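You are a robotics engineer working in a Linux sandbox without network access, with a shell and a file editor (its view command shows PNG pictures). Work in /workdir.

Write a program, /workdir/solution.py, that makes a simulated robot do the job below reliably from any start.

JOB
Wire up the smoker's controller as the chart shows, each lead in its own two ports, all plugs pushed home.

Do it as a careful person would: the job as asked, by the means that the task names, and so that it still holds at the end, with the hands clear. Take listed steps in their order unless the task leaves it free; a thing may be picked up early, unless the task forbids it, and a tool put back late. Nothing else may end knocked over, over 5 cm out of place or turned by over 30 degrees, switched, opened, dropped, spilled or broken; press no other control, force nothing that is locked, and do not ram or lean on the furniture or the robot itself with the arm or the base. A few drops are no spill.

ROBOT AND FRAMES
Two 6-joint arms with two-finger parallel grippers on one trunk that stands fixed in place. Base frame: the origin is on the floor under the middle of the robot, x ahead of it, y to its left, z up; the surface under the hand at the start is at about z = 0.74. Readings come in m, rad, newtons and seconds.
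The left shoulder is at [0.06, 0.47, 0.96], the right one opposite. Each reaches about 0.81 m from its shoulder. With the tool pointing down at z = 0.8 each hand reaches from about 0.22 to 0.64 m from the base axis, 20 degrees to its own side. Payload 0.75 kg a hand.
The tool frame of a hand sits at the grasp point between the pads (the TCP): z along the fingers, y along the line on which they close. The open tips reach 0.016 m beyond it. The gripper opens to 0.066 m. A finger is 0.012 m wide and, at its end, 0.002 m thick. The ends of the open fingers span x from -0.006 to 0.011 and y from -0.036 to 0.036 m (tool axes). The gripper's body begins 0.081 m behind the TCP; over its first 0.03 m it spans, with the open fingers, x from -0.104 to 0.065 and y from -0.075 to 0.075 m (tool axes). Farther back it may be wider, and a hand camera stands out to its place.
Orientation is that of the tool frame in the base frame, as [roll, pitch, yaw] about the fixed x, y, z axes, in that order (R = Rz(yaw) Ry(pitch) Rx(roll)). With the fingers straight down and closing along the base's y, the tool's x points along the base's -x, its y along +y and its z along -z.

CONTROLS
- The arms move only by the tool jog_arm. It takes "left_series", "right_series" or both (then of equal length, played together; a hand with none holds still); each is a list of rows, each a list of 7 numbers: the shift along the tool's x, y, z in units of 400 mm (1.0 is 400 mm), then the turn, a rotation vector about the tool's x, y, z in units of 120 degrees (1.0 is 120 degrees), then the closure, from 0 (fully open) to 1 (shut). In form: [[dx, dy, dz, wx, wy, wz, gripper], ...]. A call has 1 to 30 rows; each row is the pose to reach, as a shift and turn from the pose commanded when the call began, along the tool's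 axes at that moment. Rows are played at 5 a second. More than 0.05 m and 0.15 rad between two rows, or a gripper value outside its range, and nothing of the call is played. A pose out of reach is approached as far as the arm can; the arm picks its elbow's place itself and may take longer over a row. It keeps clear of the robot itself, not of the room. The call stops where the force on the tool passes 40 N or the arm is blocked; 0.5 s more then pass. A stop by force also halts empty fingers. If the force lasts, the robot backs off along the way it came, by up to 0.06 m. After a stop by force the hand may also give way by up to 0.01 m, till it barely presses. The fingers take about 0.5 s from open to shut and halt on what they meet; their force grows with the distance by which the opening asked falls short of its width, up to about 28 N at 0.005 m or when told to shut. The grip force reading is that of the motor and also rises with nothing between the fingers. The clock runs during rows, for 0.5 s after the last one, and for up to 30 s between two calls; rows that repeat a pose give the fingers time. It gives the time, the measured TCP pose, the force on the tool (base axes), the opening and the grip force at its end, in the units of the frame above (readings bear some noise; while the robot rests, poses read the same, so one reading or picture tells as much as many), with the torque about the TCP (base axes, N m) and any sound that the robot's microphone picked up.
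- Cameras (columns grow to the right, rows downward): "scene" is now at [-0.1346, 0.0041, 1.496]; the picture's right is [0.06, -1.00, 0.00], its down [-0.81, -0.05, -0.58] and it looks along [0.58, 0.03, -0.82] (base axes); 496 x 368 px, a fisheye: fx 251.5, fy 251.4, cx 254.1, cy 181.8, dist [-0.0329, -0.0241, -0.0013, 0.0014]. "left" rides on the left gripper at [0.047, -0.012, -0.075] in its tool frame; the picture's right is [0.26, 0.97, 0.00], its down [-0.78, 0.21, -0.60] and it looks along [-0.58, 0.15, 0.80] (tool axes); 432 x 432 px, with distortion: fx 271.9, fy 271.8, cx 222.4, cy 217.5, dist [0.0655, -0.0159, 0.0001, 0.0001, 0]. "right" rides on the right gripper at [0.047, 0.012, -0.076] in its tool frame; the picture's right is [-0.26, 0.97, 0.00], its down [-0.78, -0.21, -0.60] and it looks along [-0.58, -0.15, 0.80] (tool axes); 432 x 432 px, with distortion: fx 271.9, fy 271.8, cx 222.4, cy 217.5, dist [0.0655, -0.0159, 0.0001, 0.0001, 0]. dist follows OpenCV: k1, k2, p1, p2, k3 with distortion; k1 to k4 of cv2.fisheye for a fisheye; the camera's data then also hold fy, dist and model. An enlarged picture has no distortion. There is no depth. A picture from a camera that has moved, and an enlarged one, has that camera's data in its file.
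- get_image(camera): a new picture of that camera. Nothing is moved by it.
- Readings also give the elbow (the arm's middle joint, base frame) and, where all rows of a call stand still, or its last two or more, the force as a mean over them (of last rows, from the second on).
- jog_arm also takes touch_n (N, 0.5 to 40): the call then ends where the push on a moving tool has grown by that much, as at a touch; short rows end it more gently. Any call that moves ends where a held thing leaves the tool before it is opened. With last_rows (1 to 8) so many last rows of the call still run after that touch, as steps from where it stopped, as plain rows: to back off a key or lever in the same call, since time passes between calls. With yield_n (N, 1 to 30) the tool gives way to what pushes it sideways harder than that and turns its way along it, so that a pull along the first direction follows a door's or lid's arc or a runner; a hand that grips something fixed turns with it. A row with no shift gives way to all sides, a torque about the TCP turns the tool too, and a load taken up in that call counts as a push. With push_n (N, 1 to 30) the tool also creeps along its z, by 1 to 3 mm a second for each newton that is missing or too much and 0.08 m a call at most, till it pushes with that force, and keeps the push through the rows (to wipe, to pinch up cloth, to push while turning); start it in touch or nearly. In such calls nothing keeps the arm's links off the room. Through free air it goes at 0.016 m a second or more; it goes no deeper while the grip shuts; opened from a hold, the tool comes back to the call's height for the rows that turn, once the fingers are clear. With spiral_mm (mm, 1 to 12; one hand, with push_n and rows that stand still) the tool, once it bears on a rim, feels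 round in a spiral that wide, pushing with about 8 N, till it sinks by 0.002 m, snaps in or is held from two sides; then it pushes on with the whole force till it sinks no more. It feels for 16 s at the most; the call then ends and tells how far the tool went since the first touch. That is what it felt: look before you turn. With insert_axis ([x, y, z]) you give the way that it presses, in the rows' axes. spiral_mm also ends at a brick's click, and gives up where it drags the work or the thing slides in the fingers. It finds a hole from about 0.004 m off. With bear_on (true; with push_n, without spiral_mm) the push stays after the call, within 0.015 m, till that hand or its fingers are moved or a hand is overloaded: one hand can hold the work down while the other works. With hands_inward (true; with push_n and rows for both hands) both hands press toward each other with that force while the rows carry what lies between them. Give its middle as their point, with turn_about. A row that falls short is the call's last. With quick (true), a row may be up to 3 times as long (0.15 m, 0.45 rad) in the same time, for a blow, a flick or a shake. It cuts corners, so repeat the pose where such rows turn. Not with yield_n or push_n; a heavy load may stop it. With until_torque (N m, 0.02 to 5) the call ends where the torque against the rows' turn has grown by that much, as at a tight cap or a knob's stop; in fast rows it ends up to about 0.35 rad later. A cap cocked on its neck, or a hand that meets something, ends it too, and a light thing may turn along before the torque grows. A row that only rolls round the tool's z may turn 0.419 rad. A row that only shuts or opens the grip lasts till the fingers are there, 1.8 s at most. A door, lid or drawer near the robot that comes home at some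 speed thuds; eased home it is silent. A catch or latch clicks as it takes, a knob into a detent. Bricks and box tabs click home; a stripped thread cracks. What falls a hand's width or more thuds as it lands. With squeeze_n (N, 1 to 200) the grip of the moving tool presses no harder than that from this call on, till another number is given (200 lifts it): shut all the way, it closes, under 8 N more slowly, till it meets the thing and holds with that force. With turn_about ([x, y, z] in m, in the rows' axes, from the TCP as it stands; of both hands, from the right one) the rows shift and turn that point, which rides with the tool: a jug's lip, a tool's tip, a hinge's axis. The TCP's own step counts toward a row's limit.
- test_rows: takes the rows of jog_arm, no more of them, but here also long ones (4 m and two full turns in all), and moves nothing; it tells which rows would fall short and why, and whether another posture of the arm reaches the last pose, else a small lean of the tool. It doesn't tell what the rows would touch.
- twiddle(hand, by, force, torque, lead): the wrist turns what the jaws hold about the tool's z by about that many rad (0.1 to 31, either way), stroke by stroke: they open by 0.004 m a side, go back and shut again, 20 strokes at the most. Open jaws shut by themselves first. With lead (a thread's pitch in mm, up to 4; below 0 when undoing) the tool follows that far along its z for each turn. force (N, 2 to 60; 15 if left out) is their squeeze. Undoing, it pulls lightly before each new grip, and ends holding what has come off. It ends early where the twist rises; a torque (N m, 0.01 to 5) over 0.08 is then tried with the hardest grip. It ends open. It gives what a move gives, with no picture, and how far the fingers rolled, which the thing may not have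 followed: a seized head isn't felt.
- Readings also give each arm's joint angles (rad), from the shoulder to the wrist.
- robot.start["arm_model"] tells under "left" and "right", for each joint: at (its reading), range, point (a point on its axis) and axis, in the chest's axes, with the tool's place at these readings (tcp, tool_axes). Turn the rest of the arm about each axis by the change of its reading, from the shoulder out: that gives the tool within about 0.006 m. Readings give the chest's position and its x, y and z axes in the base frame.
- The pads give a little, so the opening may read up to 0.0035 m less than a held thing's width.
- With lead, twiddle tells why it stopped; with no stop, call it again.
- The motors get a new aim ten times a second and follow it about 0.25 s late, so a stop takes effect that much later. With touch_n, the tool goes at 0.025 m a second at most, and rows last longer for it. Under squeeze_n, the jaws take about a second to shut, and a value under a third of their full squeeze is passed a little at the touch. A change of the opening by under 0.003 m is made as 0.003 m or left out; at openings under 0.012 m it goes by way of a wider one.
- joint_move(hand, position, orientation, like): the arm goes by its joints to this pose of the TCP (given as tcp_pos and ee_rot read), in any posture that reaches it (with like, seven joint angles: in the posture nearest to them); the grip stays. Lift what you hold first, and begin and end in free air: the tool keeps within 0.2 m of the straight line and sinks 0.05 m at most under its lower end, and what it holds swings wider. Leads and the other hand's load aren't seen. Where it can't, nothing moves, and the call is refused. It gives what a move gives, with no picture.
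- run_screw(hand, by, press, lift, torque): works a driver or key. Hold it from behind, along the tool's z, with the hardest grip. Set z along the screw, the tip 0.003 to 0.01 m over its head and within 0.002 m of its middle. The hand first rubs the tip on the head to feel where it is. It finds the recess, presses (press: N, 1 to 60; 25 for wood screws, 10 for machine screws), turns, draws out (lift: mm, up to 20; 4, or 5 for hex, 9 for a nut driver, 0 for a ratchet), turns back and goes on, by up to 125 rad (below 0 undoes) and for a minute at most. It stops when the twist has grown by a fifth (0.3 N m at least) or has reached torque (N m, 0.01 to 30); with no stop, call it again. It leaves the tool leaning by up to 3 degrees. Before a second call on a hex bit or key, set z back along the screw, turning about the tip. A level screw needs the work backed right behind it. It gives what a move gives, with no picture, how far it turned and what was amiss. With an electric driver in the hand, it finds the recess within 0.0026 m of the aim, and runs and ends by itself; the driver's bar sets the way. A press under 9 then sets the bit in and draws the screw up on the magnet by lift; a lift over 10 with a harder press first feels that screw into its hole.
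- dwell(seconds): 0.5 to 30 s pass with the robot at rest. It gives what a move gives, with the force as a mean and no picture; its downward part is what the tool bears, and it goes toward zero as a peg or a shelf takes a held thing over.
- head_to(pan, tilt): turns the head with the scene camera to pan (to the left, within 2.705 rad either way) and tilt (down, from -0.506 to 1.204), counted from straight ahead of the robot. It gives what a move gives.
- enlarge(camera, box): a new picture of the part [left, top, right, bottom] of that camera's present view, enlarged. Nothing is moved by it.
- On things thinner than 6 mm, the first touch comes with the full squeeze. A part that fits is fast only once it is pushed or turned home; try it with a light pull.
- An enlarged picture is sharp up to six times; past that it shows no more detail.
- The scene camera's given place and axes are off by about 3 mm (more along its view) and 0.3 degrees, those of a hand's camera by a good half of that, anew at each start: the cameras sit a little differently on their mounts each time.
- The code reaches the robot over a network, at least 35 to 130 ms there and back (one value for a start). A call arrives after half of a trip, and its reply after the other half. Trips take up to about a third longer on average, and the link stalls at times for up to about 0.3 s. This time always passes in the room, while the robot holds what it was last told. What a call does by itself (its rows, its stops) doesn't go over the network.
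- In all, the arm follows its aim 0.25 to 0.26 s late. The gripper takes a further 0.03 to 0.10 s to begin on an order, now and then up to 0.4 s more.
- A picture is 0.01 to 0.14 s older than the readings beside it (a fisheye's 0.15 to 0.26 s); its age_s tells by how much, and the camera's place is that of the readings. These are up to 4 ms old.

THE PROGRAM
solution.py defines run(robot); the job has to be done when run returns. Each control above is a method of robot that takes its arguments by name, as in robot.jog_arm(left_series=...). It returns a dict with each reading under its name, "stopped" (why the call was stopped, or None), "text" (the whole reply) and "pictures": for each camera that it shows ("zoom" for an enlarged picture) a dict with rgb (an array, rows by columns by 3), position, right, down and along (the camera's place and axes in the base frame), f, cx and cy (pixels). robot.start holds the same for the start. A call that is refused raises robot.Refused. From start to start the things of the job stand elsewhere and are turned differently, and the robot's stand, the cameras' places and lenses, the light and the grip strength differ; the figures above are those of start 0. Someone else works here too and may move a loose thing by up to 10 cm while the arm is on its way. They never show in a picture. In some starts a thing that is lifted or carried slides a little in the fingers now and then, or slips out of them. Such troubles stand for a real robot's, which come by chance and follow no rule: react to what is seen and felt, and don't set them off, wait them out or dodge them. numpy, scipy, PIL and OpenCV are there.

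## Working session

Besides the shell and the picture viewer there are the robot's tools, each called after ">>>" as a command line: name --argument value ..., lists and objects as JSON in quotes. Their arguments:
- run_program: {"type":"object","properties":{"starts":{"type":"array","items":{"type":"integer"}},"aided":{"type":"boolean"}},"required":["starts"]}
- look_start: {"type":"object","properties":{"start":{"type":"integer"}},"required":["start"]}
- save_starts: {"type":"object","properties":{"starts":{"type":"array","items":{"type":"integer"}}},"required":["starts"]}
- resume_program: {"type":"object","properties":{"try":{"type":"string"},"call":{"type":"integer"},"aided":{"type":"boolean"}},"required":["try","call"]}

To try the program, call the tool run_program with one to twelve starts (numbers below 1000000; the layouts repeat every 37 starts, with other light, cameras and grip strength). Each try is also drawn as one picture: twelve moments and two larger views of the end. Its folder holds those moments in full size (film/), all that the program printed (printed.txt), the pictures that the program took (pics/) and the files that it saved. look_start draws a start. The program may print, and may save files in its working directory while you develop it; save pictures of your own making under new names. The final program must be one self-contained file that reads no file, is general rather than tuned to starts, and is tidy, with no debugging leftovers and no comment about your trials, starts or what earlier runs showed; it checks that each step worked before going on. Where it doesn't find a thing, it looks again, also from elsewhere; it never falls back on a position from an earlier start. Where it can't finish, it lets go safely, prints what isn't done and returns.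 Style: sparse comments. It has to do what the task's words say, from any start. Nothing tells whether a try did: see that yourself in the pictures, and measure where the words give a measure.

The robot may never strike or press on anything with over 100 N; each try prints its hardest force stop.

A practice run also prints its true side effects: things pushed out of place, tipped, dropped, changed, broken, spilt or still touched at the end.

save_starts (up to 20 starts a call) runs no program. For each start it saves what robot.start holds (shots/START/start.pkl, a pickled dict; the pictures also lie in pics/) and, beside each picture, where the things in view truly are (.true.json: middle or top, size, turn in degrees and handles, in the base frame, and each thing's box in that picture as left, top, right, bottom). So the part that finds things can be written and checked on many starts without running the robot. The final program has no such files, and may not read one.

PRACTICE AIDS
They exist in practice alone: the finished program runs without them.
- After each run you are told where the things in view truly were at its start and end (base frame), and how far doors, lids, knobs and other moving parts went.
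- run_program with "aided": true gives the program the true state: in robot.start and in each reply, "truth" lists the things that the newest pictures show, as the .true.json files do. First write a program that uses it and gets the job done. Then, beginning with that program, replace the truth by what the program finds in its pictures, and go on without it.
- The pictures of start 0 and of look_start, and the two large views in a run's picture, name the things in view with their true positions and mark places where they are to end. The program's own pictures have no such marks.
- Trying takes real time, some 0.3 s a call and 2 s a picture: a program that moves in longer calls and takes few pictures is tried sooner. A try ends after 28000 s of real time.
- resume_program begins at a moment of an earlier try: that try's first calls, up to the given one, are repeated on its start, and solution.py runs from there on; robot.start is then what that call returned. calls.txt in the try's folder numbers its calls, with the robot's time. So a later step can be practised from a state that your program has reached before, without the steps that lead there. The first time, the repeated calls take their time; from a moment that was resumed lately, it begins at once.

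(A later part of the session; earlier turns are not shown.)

>>> run_program --starts '[24,25,26,27,28,29,30,31,32,33,34,35]'

```text
start 24: the program ran to its end; ended at 878 s after 596 calls; force stops 0; side effects: none; picture: runs/048_start24/film.png
truly, at the start (base frame, m): red lead middle [0.414, 0.283, 0.743]; red plug middle [0.41, 0.449, 0.747], turned 5.0 degrees; red plug middle [0.417, 0.117, 0.747], turned 8.0 degrees; orange lead middle [0.503, -0.223, 0.744]; orange plug middle [0.465, -0.063, 0.748], turned -150.0 degrees; purple lead middle [0.345, 0.278, 0.743]; purple plug middle [0.353, 0.113, 0.747], turned 6.0 degrees; yellow lead middle [0.47, 0.224, 0.743]; yellow plug middle [0.482, 0.392, 0.747], turned 6.0 degrees; yellow plug middle [0.459, 0.057, 0.747], turned -1.0 degrees; green lead middle [0.336, -0.193, 0.743]; green plug middle [0.328, -0.025, 0.747], turned 7.0 degrees; green plug middle [0.344, -0.361, 0.747], turned 10.0 degrees; blue lead middle [0.466, -0.138, 0.743]; blue plug middle [0.422, -0.298, 0.747], turned 136.0 degrees
truly, at the end (base frame, m): red lead middle [0.561, 0.194, 0.845]; red plug middle [0.553, 0.319, 0.797], turned -168.0 degrees; orange lead middle [0.582, 0.141, 0.857]; orange plug middle [0.566, 0.097, 0.814], turned -81.0 degrees; purple lead middle [0.562, 0.104, 0.828]; purple plug middle [0.565, -0.007, 0.815], turned -48.0 degrees; yellow lead middle [0.59, -0.066, 0.877]; yellow plug middle [0.553, -0.15, 0.795], turned 174.0 degrees; green lead middle [0.56, -0.167, 0.814]; green plug middle [0.566, -0.078, 0.812], turned -155.0 degrees; green plug middle [0.553, -0.225, 0.795], turned 143.0 degrees; blue lead middle [0.559, -0.179, 0.845]; blue plug middle [0.566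, -0.043, 0.814], turned 146.0 degrees; blue plug middle [0.553, -0.298, 0.798], turned 152.0 degrees
All six leads are plugged in as the chart shows.

start 25: the program ran to its end; ended at 839 s after 595 calls; force stops 0; side effects: none; picture: runs/048_start25/film.png
truly, at the start (base frame, m): red lead middle [0.351, 0.228, 0.743]; red plug middle [0.366, 0.394, 0.747], turned -1.0 degrees; red plug middle [0.335, 0.064, 0.747], turned 2.0 degrees; orange lead middle [0.415, -0.265, 0.743]; orange plug middle [0.415, -0.099, 0.747], turned 8.0 degrees; orange plug middle [0.415, -0.431, 0.747], turned 3.0 degrees; purple lead middle [0.264, 0.07, 0.743]; purple plug middle [0.266, 0.236, 0.747], turned 9.0 degrees; purple plug middle [0.262, -0.095, 0.747], turned 3.0 degrees; yellow lead middle [0.409, 0.144, 0.743]; yellow plug middle [0.381, -0.022, 0.747], turned -7.0 degrees; green lead middle [0.319, -0.176, 0.743]; green plug middle [0.326, -0.009, 0.747], turned 1.0 degrees; green plug middle [0.311, -0.344, 0.747], turned 4.0 degrees; blue lead middle [0.369, -0.283, 0.743]; blue plug middle [0.362, -0.117, 0.747], turned 5.0 degrees
truly, at the end (base frame, m): red lead middle [0.514, 0.143, 0.839]; red plug middle [0.503, 0.269, 0.798], turned -164.0 degrees; orange lead middle [0.538, 0.139, 0.878]; orange plug middle [0.516, 0.047, 0.814], turned 97.0 degrees; purple lead middle [0.506, 0.044, 0.834]; purple plug middle [0.504, 0.12, 0.798], turned 26.0 degrees; yellow lead middle [0.517, -0.106, 0.822]; yellow plug middle [0.503, -0.2, 0.795], turned -23.0 degrees; yellow plug middle [0.516, -0.023, 0.812], turned 82.0 degrees; green lead middle [0.51, -0.224, 0.838]; green plug middle [0.516, -0.128, 0.812], turned 154.0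 degrees; green plug middle [0.503, -0.275, 0.795], turned 149.0 degrees; blue lead middle [0.501, -0.221, 0.85]; blue plug middle [0.503, -0.349, 0.798], turned 168.0 degrees
All six leads are plugged in as the chart shows.

start 26: the program ran to its end; ended at 876 s after 575 calls; force stops 0; side effects: none; picture: runs/048_start26/film.png
truly, at the start (base frame, m): red lead middle [0.395, 0.166, 0.743]; red plug middle [0.389, 0.331, 0.747], turned 6.0 degrees; red plug middle [0.4, 0.0, 0.747], turned 9.0 degrees; orange lead middle [0.335, -0.298, 0.743]; orange plug middle [0.303, -0.135, 0.747], turned 112.0 degrees; orange plug middle [0.36, -0.463, 0.747], turned 7.0 degrees; purple lead middle [0.251, 0.138, 0.743]; purple plug middle [0.246, 0.304, 0.747], turned 11.0 degrees; purple plug middle [0.256, -0.028, 0.747], turned 5.0 degrees; yellow lead middle [0.301, 0.033, 0.743]; yellow plug middle [0.355, 0.191, 0.747], turned -14.0 degrees; green lead middle [0.25, -0.391, 0.743]; green plug middle [0.271, -0.558, 0.747], turned 13.0 degrees; blue lead middle [0.327, -0.316, 0.744]; blue plug middle [0.372, -0.158, 0.747], turned -12.0 degrees; blue plug middle [0.272, -0.471, 0.747], turned 163.0 degrees
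truly, at the end (base frame, m): red lead middle [0.461, 0.041, 0.851]; red plug middle [0.466, -0.087, 0.814], turned 133.0 degrees; orange lead middle [0.466, -0.003, 0.836]; orange plug middle [0.466, -0.052, 0.814], turned 8.0 degrees; purple lead middle [0.463, -0.048, 0.845]; purple plug middle [0.466, -0.157, 0.814], turned 74.0 degrees; yellow lead middle [0.462, -0.235, 0.851]; yellow plug middle [0.466, -0.122, 0.812], turned -38.0 degrees; yellow plug middle [0.453, -0.3, 0.795], turned 179.0 degrees; green lead middle [0.476, -0.282, 0.873]; green plug middle [0.466, -0.227, 0.812], turned -26.0 degrees; green plug middle [0.453, -0.375, 0.795], turned -174.0 degrees; blue lead middle [0.456, -0.331, 0.84]; blue plug middle [0.466, -0.194, 0.815], turned 170.0 degrees; blue plug middle [0.453, -0.448, 0.798], turned 145.0 degrees
All six leads are plugged in as the chart shows.

start 27: the program ran to its end; ended at 832 s after 606 calls; force stops 0; side effects: none; picture: runs/048_start27/film.png
truly, at the start (base frame, m): red lead middle [0.37, 0.328, 0.743]; red plug middle [0.381, 0.493, 0.747], turned 0.0 degrees; red plug middle [0.358, 0.163, 0.747], turned 3.0 degrees; orange lead middle [0.444, -0.174, 0.744]; orange plug middle [0.461, -0.009, 0.747], turned 178.0 degrees; orange plug middle [0.409, -0.336, 0.747], turned -15.0 degrees; purple lead middle [0.296, 0.25, 0.743]; purple plug middle [0.269, 0.414, 0.747], turned 19.0 degrees; purple plug middle [0.322, 0.087, 0.747], turned 12.0 degrees; yellow lead middle [0.415, 0.331, 0.743]; yellow plug middle [0.426, 0.498, 0.747], turned 6.0 degrees; yellow plug middle [0.404, 0.163, 0.747], turned -1.0 degrees; green lead middle [0.352, -0.264, 0.743]; green plug middle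 [0.314, -0.1, 0.747], turned 16.0 degrees; blue lead middle [0.421, -0.195, 0.743]; blue plug middle [0.366, -0.039, 0.747], turned 21.0 degrees
truly, at the end (base frame, m): red lead middle [0.513, 0.243, 0.845]; red plug middle [0.503, 0.369, 0.797], turned -167.0 degrees; orange lead middle [0.509, 0.242, 0.851]; orange plug middle [0.503, 0.295, 0.798], turned 74.0 degrees; purple lead middle [0.492, 0.15, 0.836]; purple plug middle [0.504, 0.22, 0.798], turned -144.0 degrees; yellow lead middle [0.502, -0.024, 0.838]; yellow plug middle [0.503, -0.1, 0.795], turned -35.0 degrees; yellow plug middle [0.516, 0.077, 0.812], turned -154.0 degrees; green lead middle [0.502, -0.128, 0.843]; green plug middle [0.503, -0.175, 0.795], turned -28.0 degrees; green plug middle [0.516, -0.028, 0.812], turned -154.0 degrees; blue lead middle [0.507, -0.125, 0.851]; blue plug middle [0.503, -0.249, 0.797], turned -18.0 degrees
All six leads are plugged in as the chart shows.

start 28: the program ran to its end; ended at 1671 s after 1277 calls; force stops 4, the hardest at 40 N; side effects: none; picture: runs/048_start28/film.png
truly, at the start (base frame, m): red lead middle [0.315, 0.128, 0.743]; red plug middle [0.314, 0.294, 0.747], turned 50.0 degrees; red plug middle [0.315, -0.038, 0.747], turned 6.0 degrees; orange lead middle [0.417, -0.399, 0.744]; orange plug middle [0.394, -0.234, 0.747], turned 15.0 degrees; orange plug middle [0.479, -0.55, 0.747], turned -159.0 degrees; purple lead middle [0.307, 0.207, 0.744]; purple plug middle [0.295, 0.373, 0.747], turned 6.0 degrees; purple plug middle [0.329, 0.044, 0.747], turned -175.0 degrees; yellow lead middle [0.423, 0.207, 0.749]; yellow plug middle [0.392, 0.042, 0.747], turned 165.0 degrees; green lead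 middle [0.252, -0.179, 0.744]; green plug middle [0.225, -0.013, 0.747], turned 9.0 degrees; green plug middle [0.283, -0.345, 0.75], turned -91.0 degrees; blue lead middle [0.268, -0.344, 0.743]; blue plug middle [0.321, -0.187, 0.747], turned -16.0 degrees
truly, at the end (base frame, m): red lead middle [0.458, 0.1, 0.841]; red plug middle [0.466, -0.037, 0.814], turned 50.0 degrees; orange lead middle [0.464, 0.087, 0.825]; purple lead middle [0.462, -0.003, 0.834]; yellow lead middle [0.483, -0.181, 0.87]; yellow plug middle [0.453, -0.25, 0.795], turned 128.0 degrees; green lead middle [0.45, -0.216, 0.821]; green plug middle [0.453, -0.325, 0.795], turned -5.0 degrees; green plug middle [0.466, -0.178, 0.812], turned -130.0 degrees; blue lead middle [0.466, -0.269, 0.854]; blue plug middle [0.453, -0.399, 0.798], turned -30.0 degrees
Trying again: the right arm stopped in row 5 (right hand): the force on the tool passed its limit at 40 N (the readings are from after the stop); the commanded pose is now the measured one.
Trying again: the right arm stopped in row 5 (right hand): the force on the tool passed its limit at 40 N (the readings are from after the stop); the commanded pose is now the measured one.
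Trying again: the right arm stopped in row 3 (right hand): the force on the tool passed its limit at 40 N (the readings are from after the stop); the commanded pose is now the measured one.
The blue plug has come out of its port.
Trying again: the blue plug has moved.
Trying again: the right arm stopped in row 8 (right hand): the force on the tool passed its limit at 40 N (the readings are from after the stop); the commanded pose is now the measured one.
All six leads are plugged in as the chart shows.

start 29: the program ran to its end; ended at 1028 s after 748 calls; force stops 4, the hardest at 41 N; side effects: none; picture: runs/048_start29/film.png
truly, at the start (base frame, m): red lead middle [0.41, 0.2, 0.743]; red plug middle [0.41, 0.366, 0.747], turned 5.0 degrees; red plug middle [0.411, 0.034, 0.747], turned 8.0 degrees; orange lead middle [0.346, -0.265, 0.744]; orange plug middle [0.346, -0.099, 0.747], turned 1.0 degrees; orange plug middle [0.347, -0.429, 0.748], turned -162.0 degrees; purple lead middle [0.347, 0.095, 0.743]; purple plug middle [0.297, -0.059, 0.747], turned 159.0 degrees; yellow lead middle [0.379, 0.096, 0.744]; yellow plug middle [0.35, 0.261, 0.747], turned 11.0 degrees; yellow plug middle [0.4, -0.071, 0.747], turned -175.0 degrees; green lead middle [0.33, -0.385, 0.744]; green plug middle [0.326, -0.219, 0.748], turned -160.0 degrees; green plug middle [0.323, -0.553, 0.747], turned -3.0 degrees; blue lead middle [0.27, -0.263, 0.743]; blue plug middle [0.238, -0.1, 0.747], turned 14.0 degrees
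truly, at the end (base frame, m): red lead middle [0.462, 0.102, 0.84]; red plug middle [0.466, -0.036, 0.815], turned 4.0 degrees; orange lead middle [0.501, 0.07, 0.86]; orange plug middle [0.465, -0.003, 0.815], turned 13.0 degrees; purple lead middle [0.47, -0.011, 0.851]; purple plug middle [0.467, -0.108, 0.815], turned 150.0 degrees; purple plug middle [0.453, 0.07, 0.797], turned 166.0 degrees; yellow lead middle [0.453, -0.167, 0.831]; yellow plug middle [0.466, -0.073, 0.812], turned -16.0 degrees; yellow plug middle [0.453, -0.25, 0.795], turned -136.0 degrees; green lead middle [0.453, -0.269, 0.818]; green plug middle [0.466, -0.178, 0.812], turned -152.0 degrees; green plug middle [0.453, -0.325, 0.795], turned 156.0 degrees; blue lead middle [0.461, -0.275, 0.847]; blue plug middle [0.453, -0.399, 0.798], turned -29.0 degrees
Trying again: the right arm stopped in row 6 (right hand): the force on the tool passed its limit at 40 N (the readings are from after the stop); the commanded pose is now the measured one.
Trying again: the right arm stopped in row 1 (right hand): the force on the tool passed its limit at 40 N (the readings are from after the stop); the commanded pose is now the measured one.
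Trying again: the right arm stopped in row 5 (right hand): the force on the tool passed its limit at 41 N (the readings are from after the stop); the commanded pose is now the measured one.
All six leads are plugged in as the chart shows.

start 30: the program ran to its end; ended at 854 s after 596 calls; force stops 0; side effects: none; picture: runs/048_start30/film.png
truly, at the start (base frame, m): red lead middle [0.364, 0.221, 0.743]; red plug middle [0.353, 0.386, 0.747], turned 8.0 degrees; red plug middle [0.374, 0.055, 0.747], turned 10.0 degrees; orange lead middle [0.43, -0.24, 0.743]; orange plug middle [0.44, -0.074, 0.747], turned 6.0 degrees; orange plug middle [0.419, -0.405, 0.747], turned 0.0 degrees; purple lead middle [0.283, 0.265, 0.743]; purple plug middle [0.271, 0.431, 0.747], turned 14.0 degrees; purple plug middle [0.295, 0.1, 0.747], turned 7.0 degrees; yellow lead middle [0.427, 0.187, 0.743]; yellow plug middle [0.411, 0.354, 0.747], turned 15.0 degrees; yellow plug middle [0.442, 0.02, 0.747], turned 8.0 degrees; green lead middle [0.307, -0.139, 0.743]; green plug middle [0.316, 0.029, 0.747], turned 1.0 degrees; green plug middle [0.296, -0.306, 0.747], turned 4.0 degrees; blue lead middle [0.343, -0.224, 0.743]
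truly, at the end (base frame, m): red lead middle [0.517, 0.187, 0.841]; red plug middle [0.503, 0.319, 0.798], turned 178.0 degrees; orange lead middle [0.519, 0.191, 0.844]; purple lead middle [0.51, 0.105, 0.844]; purple plug middle [0.504, 0.17, 0.797], turned -151.0 degrees; yellow lead middle [0.514, -0.079, 0.831]; yellow plug middle [0.516, 0.027, 0.812], turned -16.0 degrees; yellow plug middle [0.502, -0.15, 0.795], turned 138.0 degrees; green lead middle [0.524, -0.133, 0.879]; green plug middle [0.516, -0.078, 0.812], turned 10.0 degrees; green plug middle [0.503, -0.225, 0.795], turned -160.0 degrees; blue lead middle [0.506, -0.173, 0.849]; blue plug middle [0.503, -0.299, 0.798], turned -18.0 degrees
All six leads are plugged in as the chart shows.

start 31: the program ran to its end; ended at 1069 s after 729 calls; force stops 0; side effects: none; picture: runs/048_start31/film.png
truly, at the start (base frame, m): red lead middle [0.371, 0.184, 0.743]; red plug middle [0.382, 0.35, 0.747], turned 2.0 degrees; red plug middle [0.359, 0.019, 0.747], turned 4.0 degrees; orange lead middle [0.457, -0.302, 0.743]; orange plug middle [0.422, -0.137, 0.747], turned 16.0 degrees; purple lead middle [0.405, 0.29, 0.747]; purple plug middle [0.37, 0.129, 0.747], turned -15.0 degrees; yellow lead middle [0.43, 0.097, 0.743]; yellow plug middle [0.396, 0.262, 0.747], turned -173.0 degrees; yellow plug middle [0.465, -0.067, 0.747], turned 14.0 degrees; green lead middle [0.288, -0.159, 0.743]; green plug middle [0.309, 0.007, 0.747], turned -4.0 degrees; green plug middle [0.265, -0.326, 0.747], turned -1.0 degrees; blue lead middle [0.386, -0.223, 0.743]; blue plug middle [0.38, -0.057, 0.747], turned 4.0 degrees; blue plug middle [0.391, -0.389, 0.747], turned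 155.0 degrees
truly, at the end (base frame, m): red lead middle [0.509, 0.15, 0.841]; red plug middle [0.516, 0.013, 0.814], turned 35.0 degrees; purple lead middle [0.508, 0.014, 0.847]; purple plug middle [0.516, -0.058, 0.814], turned 155.0 degrees; yellow lead middle [0.508, -0.119, 0.839]; yellow plug middle [0.516, -0.022, 0.812], turned -10.0 degrees; yellow plug middle [0.503, -0.2, 0.795], turned 167.0 degrees; green lead middle [0.496, -0.23, 0.831]; green plug middle [0.503, -0.275, 0.795], turned -26.0 degrees; green plug middle [0.516, -0.128, 0.812], turned -167.0 degrees; blue lead middle [0.505, -0.223, 0.845]; blue plug middle [0.503, -0.349, 0.798], turned -14.0 degrees
Trying again: the purple plug lies otherwise than it seemed.
Trying again: the purple plug lies otherwise than it seemed.
Trying again: the purple plug lies otherwise than it seemed.
Trying again: the purple plug lies otherwise than it seemed.
All six leads are plugged in as the chart shows.

start 32: the program ran to its end; ended at 857 s after 578 calls; force stops 0; side effects: none; picture: runs/048_start32/film.png
truly, at the start (base frame, m): red lead middle [0.336, 0.19, 0.744]; red plug middle [0.329, 0.355, 0.747], turned 2.0 degrees; red plug middle [0.342, 0.025, 0.747], turned -179.0 degrees; orange lead middle [0.438, -0.251, 0.743]; orange plug middle [0.423, -0.086, 0.747], turned 15.0 degrees; orange plug middle [0.453, -0.416, 0.747], turned 8.0 degrees; purple lead middle [0.362, 0.272, 0.744]; purple plug middle [0.412, 0.43, 0.747], turned -17.0 degrees; purple plug middle [0.312, 0.114, 0.748], turned 178.0 degrees; yellow lead middle [0.404, 0.179, 0.743]; yellow plug middle [0.412, 0.347, 0.747], turned 7.0 degrees; yellow plug middle [0.396, 0.011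, 0.747], turned 1.0 degrees; green lead middle [0.386, -0.354, 0.743]; green plug middle [0.388, -0.186, 0.747], turned 3.0 degrees; green plug middle [0.382, -0.522, 0.747], turned 7.0 degrees; blue lead middle [0.355, -0.224, 0.743]
truly, at the end (base frame, m): red lead middle [0.507, 0.143, 0.849]; red plug middle [0.503, 0.269, 0.797], turned -155.0 degrees; orange lead middle [0.512, 0.094, 0.838]; orange plug middle [0.516, 0.047, 0.814], turned 29.0 degrees; purple lead middle [0.533, 0.03, 0.879]; purple plug middle [0.516, -0.058, 0.814], turned 130.0 degrees; yellow lead middle [0.538, -0.109, 0.854]; yellow plug middle [0.503, -0.2, 0.795], turned 138.0 degrees; yellow plug middle [0.516, -0.023, 0.812], turned 152.0 degrees; green lead middle [0.478, -0.191, 0.822]; green plug middle [0.502, -0.275, 0.795], turned 71.0 degrees; green plug middle [0.516, -0.128, 0.812], turned -128.0 degrees; blue lead middle [0.507, -0.229, 0.843]; blue plug middle [0.516, -0.094, 0.815], turned 139.0 degrees; blue plug middle [0.503, -0.347, 0.798], turned 162.0 degrees
All six leads are plugged in as the chart shows.

start 33: the program ran to its end; ended at 835 s after 572 calls; force stops 0; side effects: none; picture: runs/048_start33/film.png
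truly, at the start (base frame, m): red lead middle [0.418, 0.183, 0.751]; red plug middle [0.418, 0.348, 0.747], turned 0.0 degrees; red plug middle [0.415, 0.017, 0.747], turned 178.0 degrees; orange lead middle [0.394, -0.369, 0.743]; orange plug middle [0.41, -0.203, 0.747], turned 4.0 degrees; orange plug middle [0.378, -0.533, 0.747], turned -2.0 degrees; purple lead middle [0.346, 0.056, 0.743]; purple plug middle [0.34, 0.222, 0.747], turned 12.0 degrees; purple plug middle [0.352, -0.11, 0.747], turned 5.0 degrees; yellow lead middle [0.41, 0.073, 0.743]; yellow plug middle [0.406, 0.241, 0.747], turned 16.0 degrees; yellow plug middle [0.413, -0.095, 0.747], turned 4.0 degrees; green lead middle [0.26, -0.229, 0.743]; green plug middle [0.272, -0.397, 0.747], turned 12.0 degrees; blue lead middle [0.315, -0.379, 0.743]; blue plug middle [0.34, -0.215, 0.747], turned -7.0 degrees
truly, at the end (base frame, m): red lead middle [0.463, 0.101, 0.838]; red plug middle [0.466, -0.036, 0.814], turned 30.0 degrees; orange lead middle [0.463, 0.094, 0.883]; orange plug middle [0.453, 0.145, 0.797], turned -6.0 degrees; orange plug middle [0.466, -0.003, 0.814], turned -153.0 degrees; purple lead middle [0.458, -0.006, 0.83]; purple plug middle [0.453, 0.07, 0.797], turned 19.0 degrees; yellow lead middle [0.456, -0.173, 0.832]; yellow plug middle [0.466, -0.073, 0.812], turned -154.0 degrees; yellow plug middle [0.453, -0.25, 0.795], turned 146.0 degrees; green lead middle [0.464, -0.232, 0.881]; green plug middle [0.466, -0.177, 0.812], turned 27.0 degrees; green plug middle [0.453, -0.325, 0.795], turned -134.0 degrees; blue lead middle [0.457, -0.281, 0.84]; blue plug middle [0.453, -0.397, 0.798], turned 168.0 degrees
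All six leads are plugged in as the chart shows.

start 34: the program ran to its end; ended at 911 s after 640 calls; force stops 0; side effects: none; picture: runs/048_start34/film.png
truly, at the start (base frame, m): red lead middle [0.517, 0.319, 0.743]; red plug middle [0.502, 0.154, 0.747], turned -5.0 degrees; orange lead middle [0.453, -0.125, 0.743]; orange plug middle [0.395, 0.031, 0.747], turned 30.0 degrees; orange plug middle [0.511, -0.28, 0.747], turned 24.0 degrees; purple lead middle [0.319, 0.279, 0.743]; purple plug middle [0.333, 0.444, 0.747], turned 5.0 degrees; purple plug middle [0.306, 0.114, 0.747], turned -1.0 degrees; yellow lead middle [0.442, 0.213, 0.743]; yellow plug middle [0.441, 0.381, 0.747], turned 10.0 degrees; yellow plug middle [0.443, 0.045, 0.747], turned 4.0 degrees; green lead middle [0.382, -0.313, 0.743]; green plug middle [0.319, -0.161, 0.748], turned -134.0 degrees; blue lead middle [0.351, -0.152, 0.743]; blue plug middle [0.337, 0.013, 0.747], turned 7.0 degrees; blue plug middle [0.362, -0.317, 0.747], turned 174.0 degrees
truly, at the end (base frame, m): red lead middle [0.557, 0.201, 0.844]; red plug middle [0.566, 0.063, 0.814], turned 0.0 degrees; orange lead middle [0.562, 0.146, 0.832]; orange plug middle [0.566, 0.098, 0.815], turned 9.0 degrees; purple lead middle [0.559, 0.098, 0.831]; yellow lead middle [0.56, -0.078, 0.835]; yellow plug middle [0.553, -0.151, 0.795], turned 155.0 degrees; green lead middle [0.56, -0.171, 0.837]; green plug middle [0.566, -0.078, 0.812], turned 114.0 degrees; green plug middle [0.553, -0.225, 0.795], turned -175.0 degrees; blue lead middle [0.561, -0.172, 0.855]; blue plug middle [0.553, -0.299, 0.798], turned -11.0 degrees
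All six leads are plugged in as the chart shows.

start 35: the program ran to its end; ended at 1020 s after 705 calls; force stops 0; side effects: none; picture: runs/048_start35/film.png
truly, at the start (base frame, m): red lead middle [0.408, 0.22, 0.743]; red plug middle [0.416, 0.385, 0.747], turned 1.0 degrees; red plug middle [0.399, 0.054, 0.747], turned 4.0 degrees; orange lead middle [0.465, -0.215, 0.743]; orange plug middle [0.465, -0.049, 0.747], turned 8.0 degrees; purple lead middle [0.346, 0.292, 0.743]; purple plug middle [0.356, 0.457, 0.747], turned 6.0 degrees; purple plug middle [0.336, 0.126, 0.747], turned 0.0 degrees; yellow lead middle [0.499, 0.23, 0.743]; yellow plug middle [0.525, 0.396, 0.747], turned 1.0 degrees; yellow plug middle [0.473, 0.065, 0.747], turned -6.0 degrees; green lead middle [0.341, -0.268, 0.743]; green plug middle [0.336, -0.104, 0.747], turned 19.0 degrees; blue lead middle [0.373, -0.148, 0.743]; blue plug middle [0.321, 0.009, 0.747], turned 24.0 degrees; blue plug middle [0.423, -0.306, 0.747], turned 81.0 degrees
truly, at the end (base frame, m): red lead middle [0.566, 0.185, 0.842]; red plug middle [0.553, 0.319, 0.797], turned -163.0 degrees; orange lead middle [0.576, 0.145, 0.867]; orange plug middle [0.553, 0.245, 0.797], turned -30.0 degrees; purple lead middle [0.543, 0.099, 0.836]; purple plug middle [0.553, 0.17, 0.797], turned -154.0 degrees; yellow lead middle [0.587, -0.056, 0.845]; yellow plug middle [0.553, -0.15, 0.795], turned 153.0 degrees; yellow plug middle [0.566, 0.027, 0.812], turned 152.0 degrees; green lead middle [0.561, -0.171, 0.821]; green plug middle [0.566, -0.078, 0.812], turned 169.0 degrees; green plug middle [0.553, -0.225, 0.795], turned 164.0 degrees; blue lead middle [0.563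, -0.175, 0.848]; blue plug middle [0.553, -0.299, 0.798], turned -20.0 degrees
Trying again: the orange plug lies otherwise than it seemed.
All six leads are plugged in as the chart shows.
```

```bash
cd /workdir && ls runs/048_start24 runs/048_start24/film && ls runs/048_start24/pics | tail -8 && tail -5 runs/048_start24/calls.txt
```

```text
runs/048_start24:
calls.txt
film
film.png
pics
printed.txt
solution.py

runs/048_start24/film:
00_0s.png
01_26s.png
02_56s.png
03_103s.png
04_135s.png
05_210s.png
06_262s.png
07_371s.png
08_461s.png
09_637s.png
10_753s.png
11_878s.png
639_zoom.json
639_zoom.png
642_zoom.json
642_zoom.png
643_zoom.json
643_zoom.png
644_zoom.json
644_zoom.png
592 870.8 s jog_arm
593 876.3 s jog_arm
594 876.4 s enlarge
595 877.0 s enlarge
596 878.1 s enlarge
```

```bash
cd /workdir && cat > dev/ends.py <<'EOF'
import sys,glob,cv2,numpy as np,os
rows=[]
for s in sys.argv[3:]:
    fs=sorted(glob.glob(f'/workdir/runs/{sys.argv[2]}_start{s}/pics/*_zoom.png'),key=lambda f:int(os.path.basename(f).split('_')[0]))[-3:]
    ims=[cv2.imread(f) for f in fs]
    ims=[cv2.resize(im,(560,560),interpolation=cv2.INTER_CUBIC)[110:400] for im in ims]
    r=np.hstack(ims); cv2.putText(r,s,(4,24),0,0.8,(0,255,255),2); rows.append(r)
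cv2.imwrite(sys.argv[1],np.vstack(rows))
EOF
python3 dev/ends.py pics/end_a.png 048 24 25 26 27; python3 dev/ends.py pics/end_b.png 048 28 29 30 31; python3 dev/ends.py pics/end_c.png 048 32 33 34 35
```

```text
(no output)
```

View /workdir/pics/end_a.png

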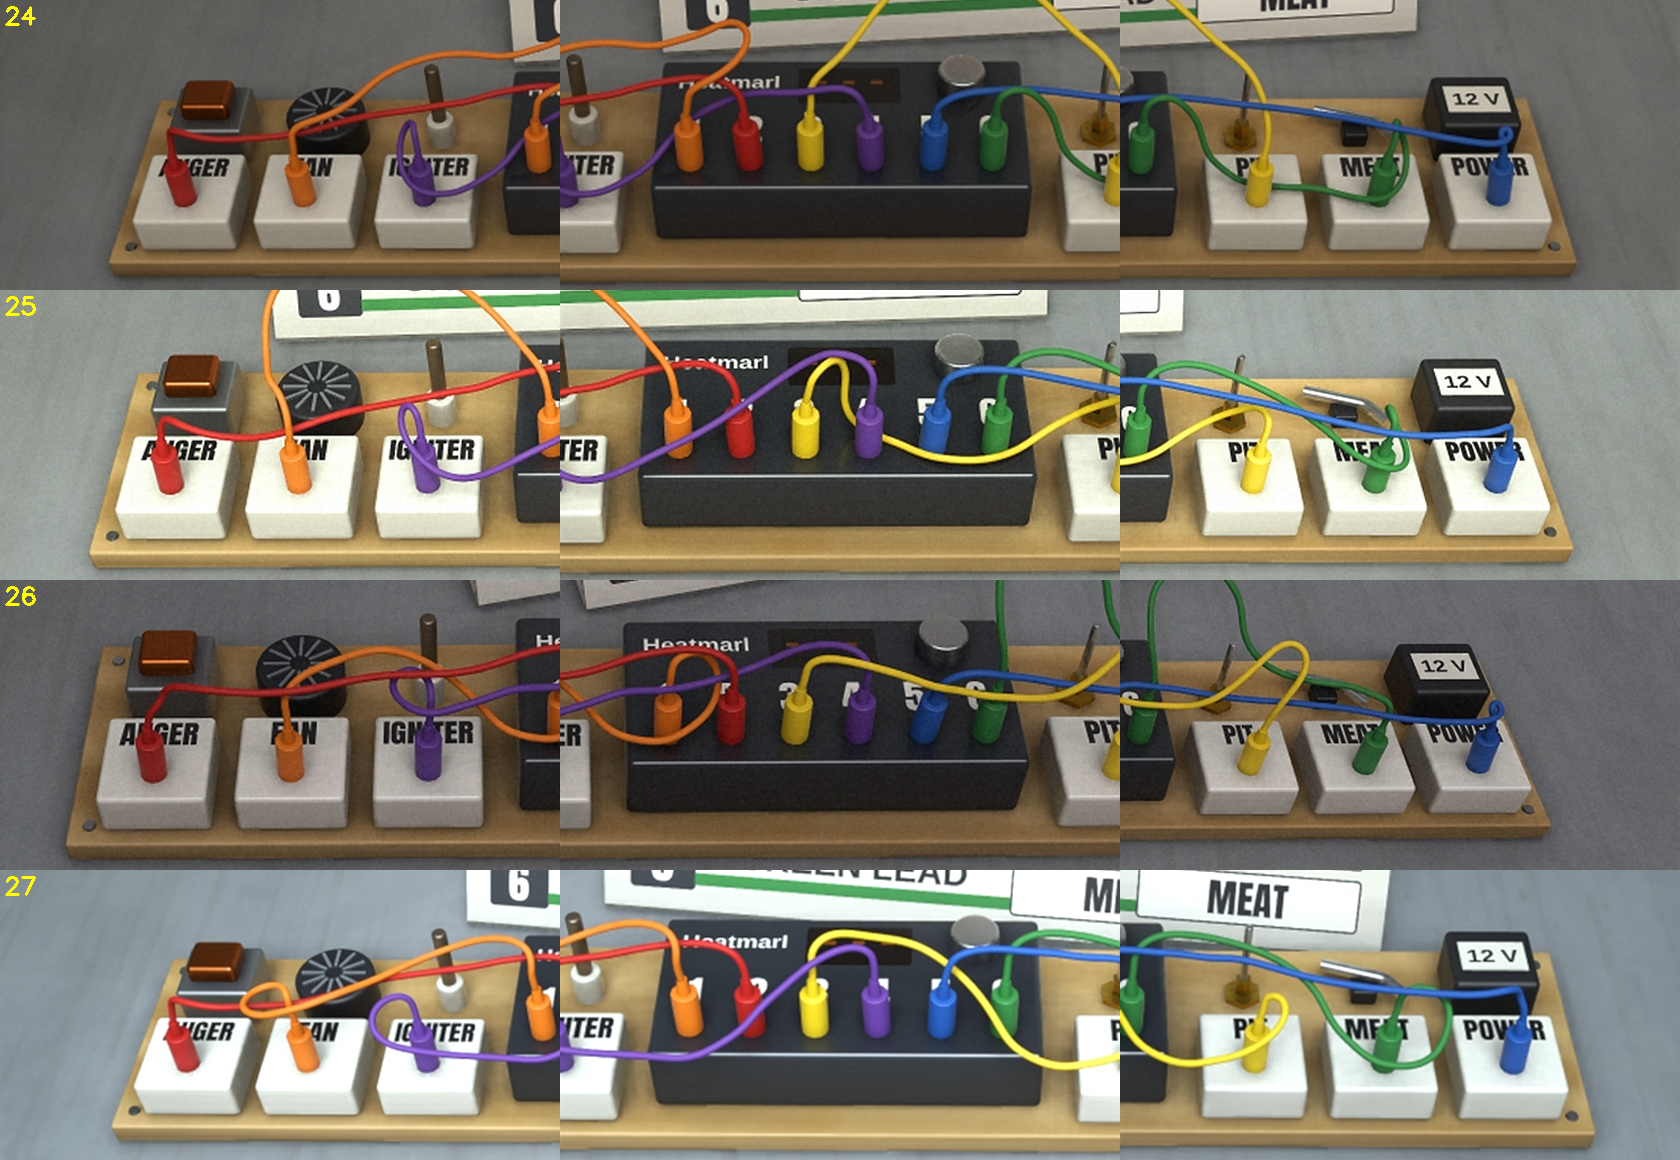

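View /workdir/pics/end_b.png

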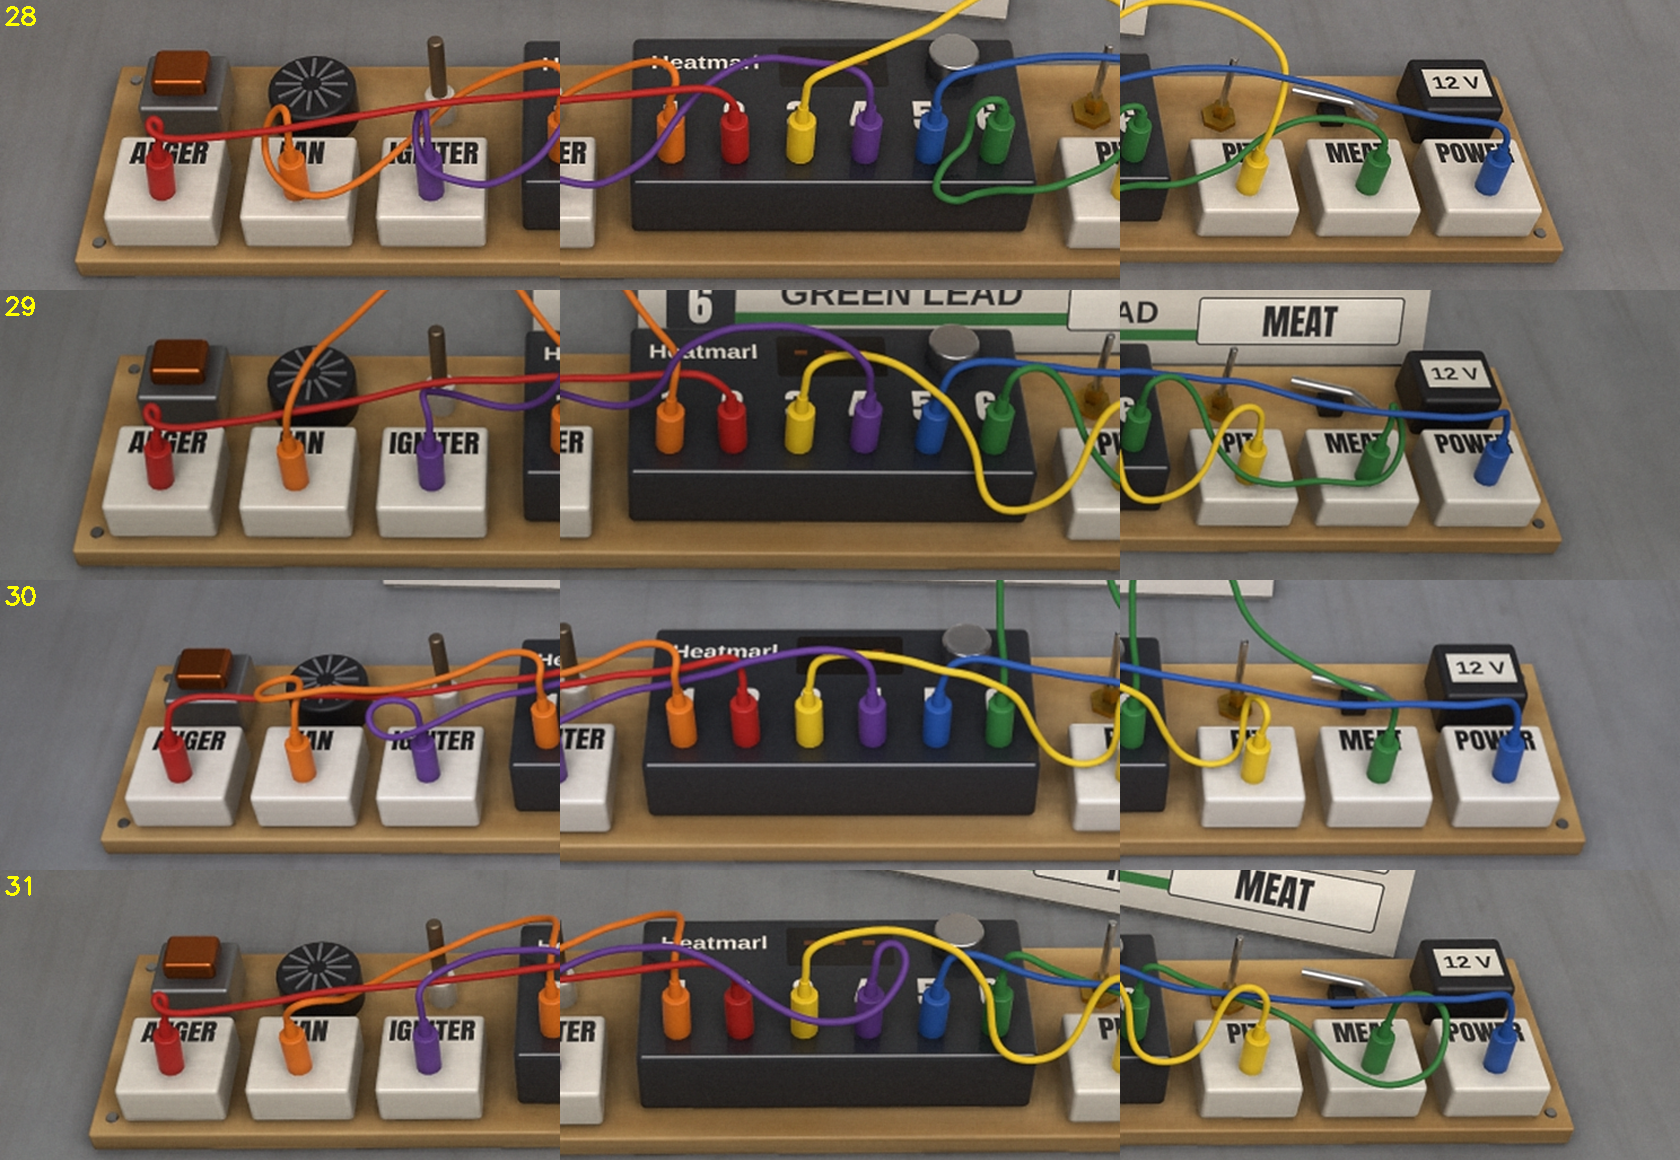

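View /workdir/pics/end_c.png

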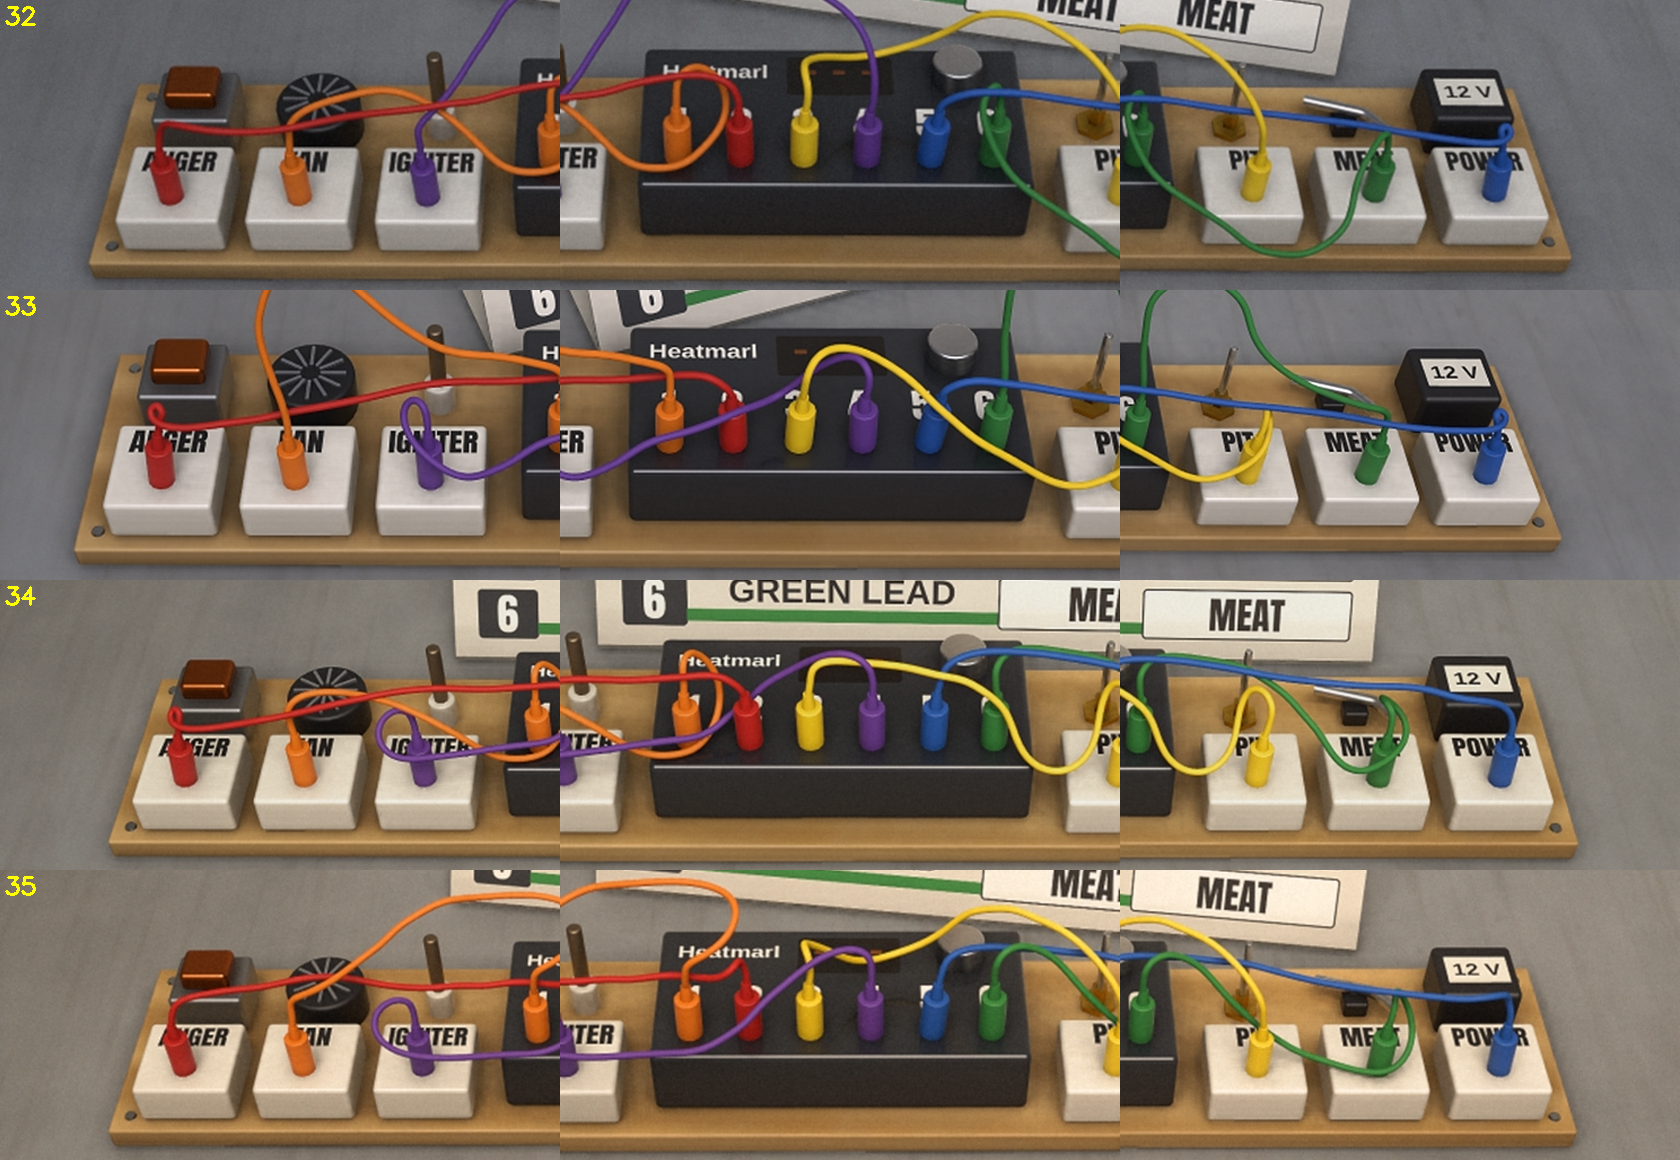

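```bash
cd /workdir && python3 - <<'EOF'
import glob,cv2,numpy as np,os
A,B=[],[]
for s in range(24,36):
    d=f'runs/048_start{s}'
    fs=sorted(glob.glob(d+'/pics/*.png'),key=lambda f:int(os.path.basename(f).split('_')[0]))
    k=[i for i,f in enumerate(fs) if 'scene' in f and i<20]
    # the chart zoom is the last zoom before the head turns back
    z=[f for f in fs[:k[-1]] if 'zoom' in f]
    if s==24: print([os.path.basename(f) for f in fs[:22]])
    a=cv2.resize(cv2.imread(z[-1]),(300,300)); cv2.putText(a,str(s),(4,24),0,0.8,(0,255,255),2); A.append(a)
    b=cv2.resize(cv2.imread(sorted(glob.glob(d+'/film/*.png'))[-1]),(300,222)); B.append(b)
cv2.imwrite('pics/charts.png',np.vstack([np.hstack(A[:6]),np.hstack(B[:6]),np.hstack(A[6:]),np.hstack(B[6:])]))
EOF
grep -n -v -E "jog_arm$|enlarge$|get_image$|head_to$|dwell$" runs/048_start28/calls.txt runs/048_start29/calls.txt | head -20; cmp solution.py runs/048_start24/solution.py && echo same file
```

```text
['000_scene.png', '000_left.png', '000_right.png', '006_scene.png', '007_zoom.png', '008_zoom.png', '009_zoom.png', '012_scene.png', '013_zoom.png', '014_zoom.png', '017_scene.png', '021_left.png', '025_left.png', '028_left.png', '032_left.png', '035_left.png', '039_left.png', '043_left.png', '048_right.png', '052_right.png', '055_right.png', '059_right.png']
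same file
```

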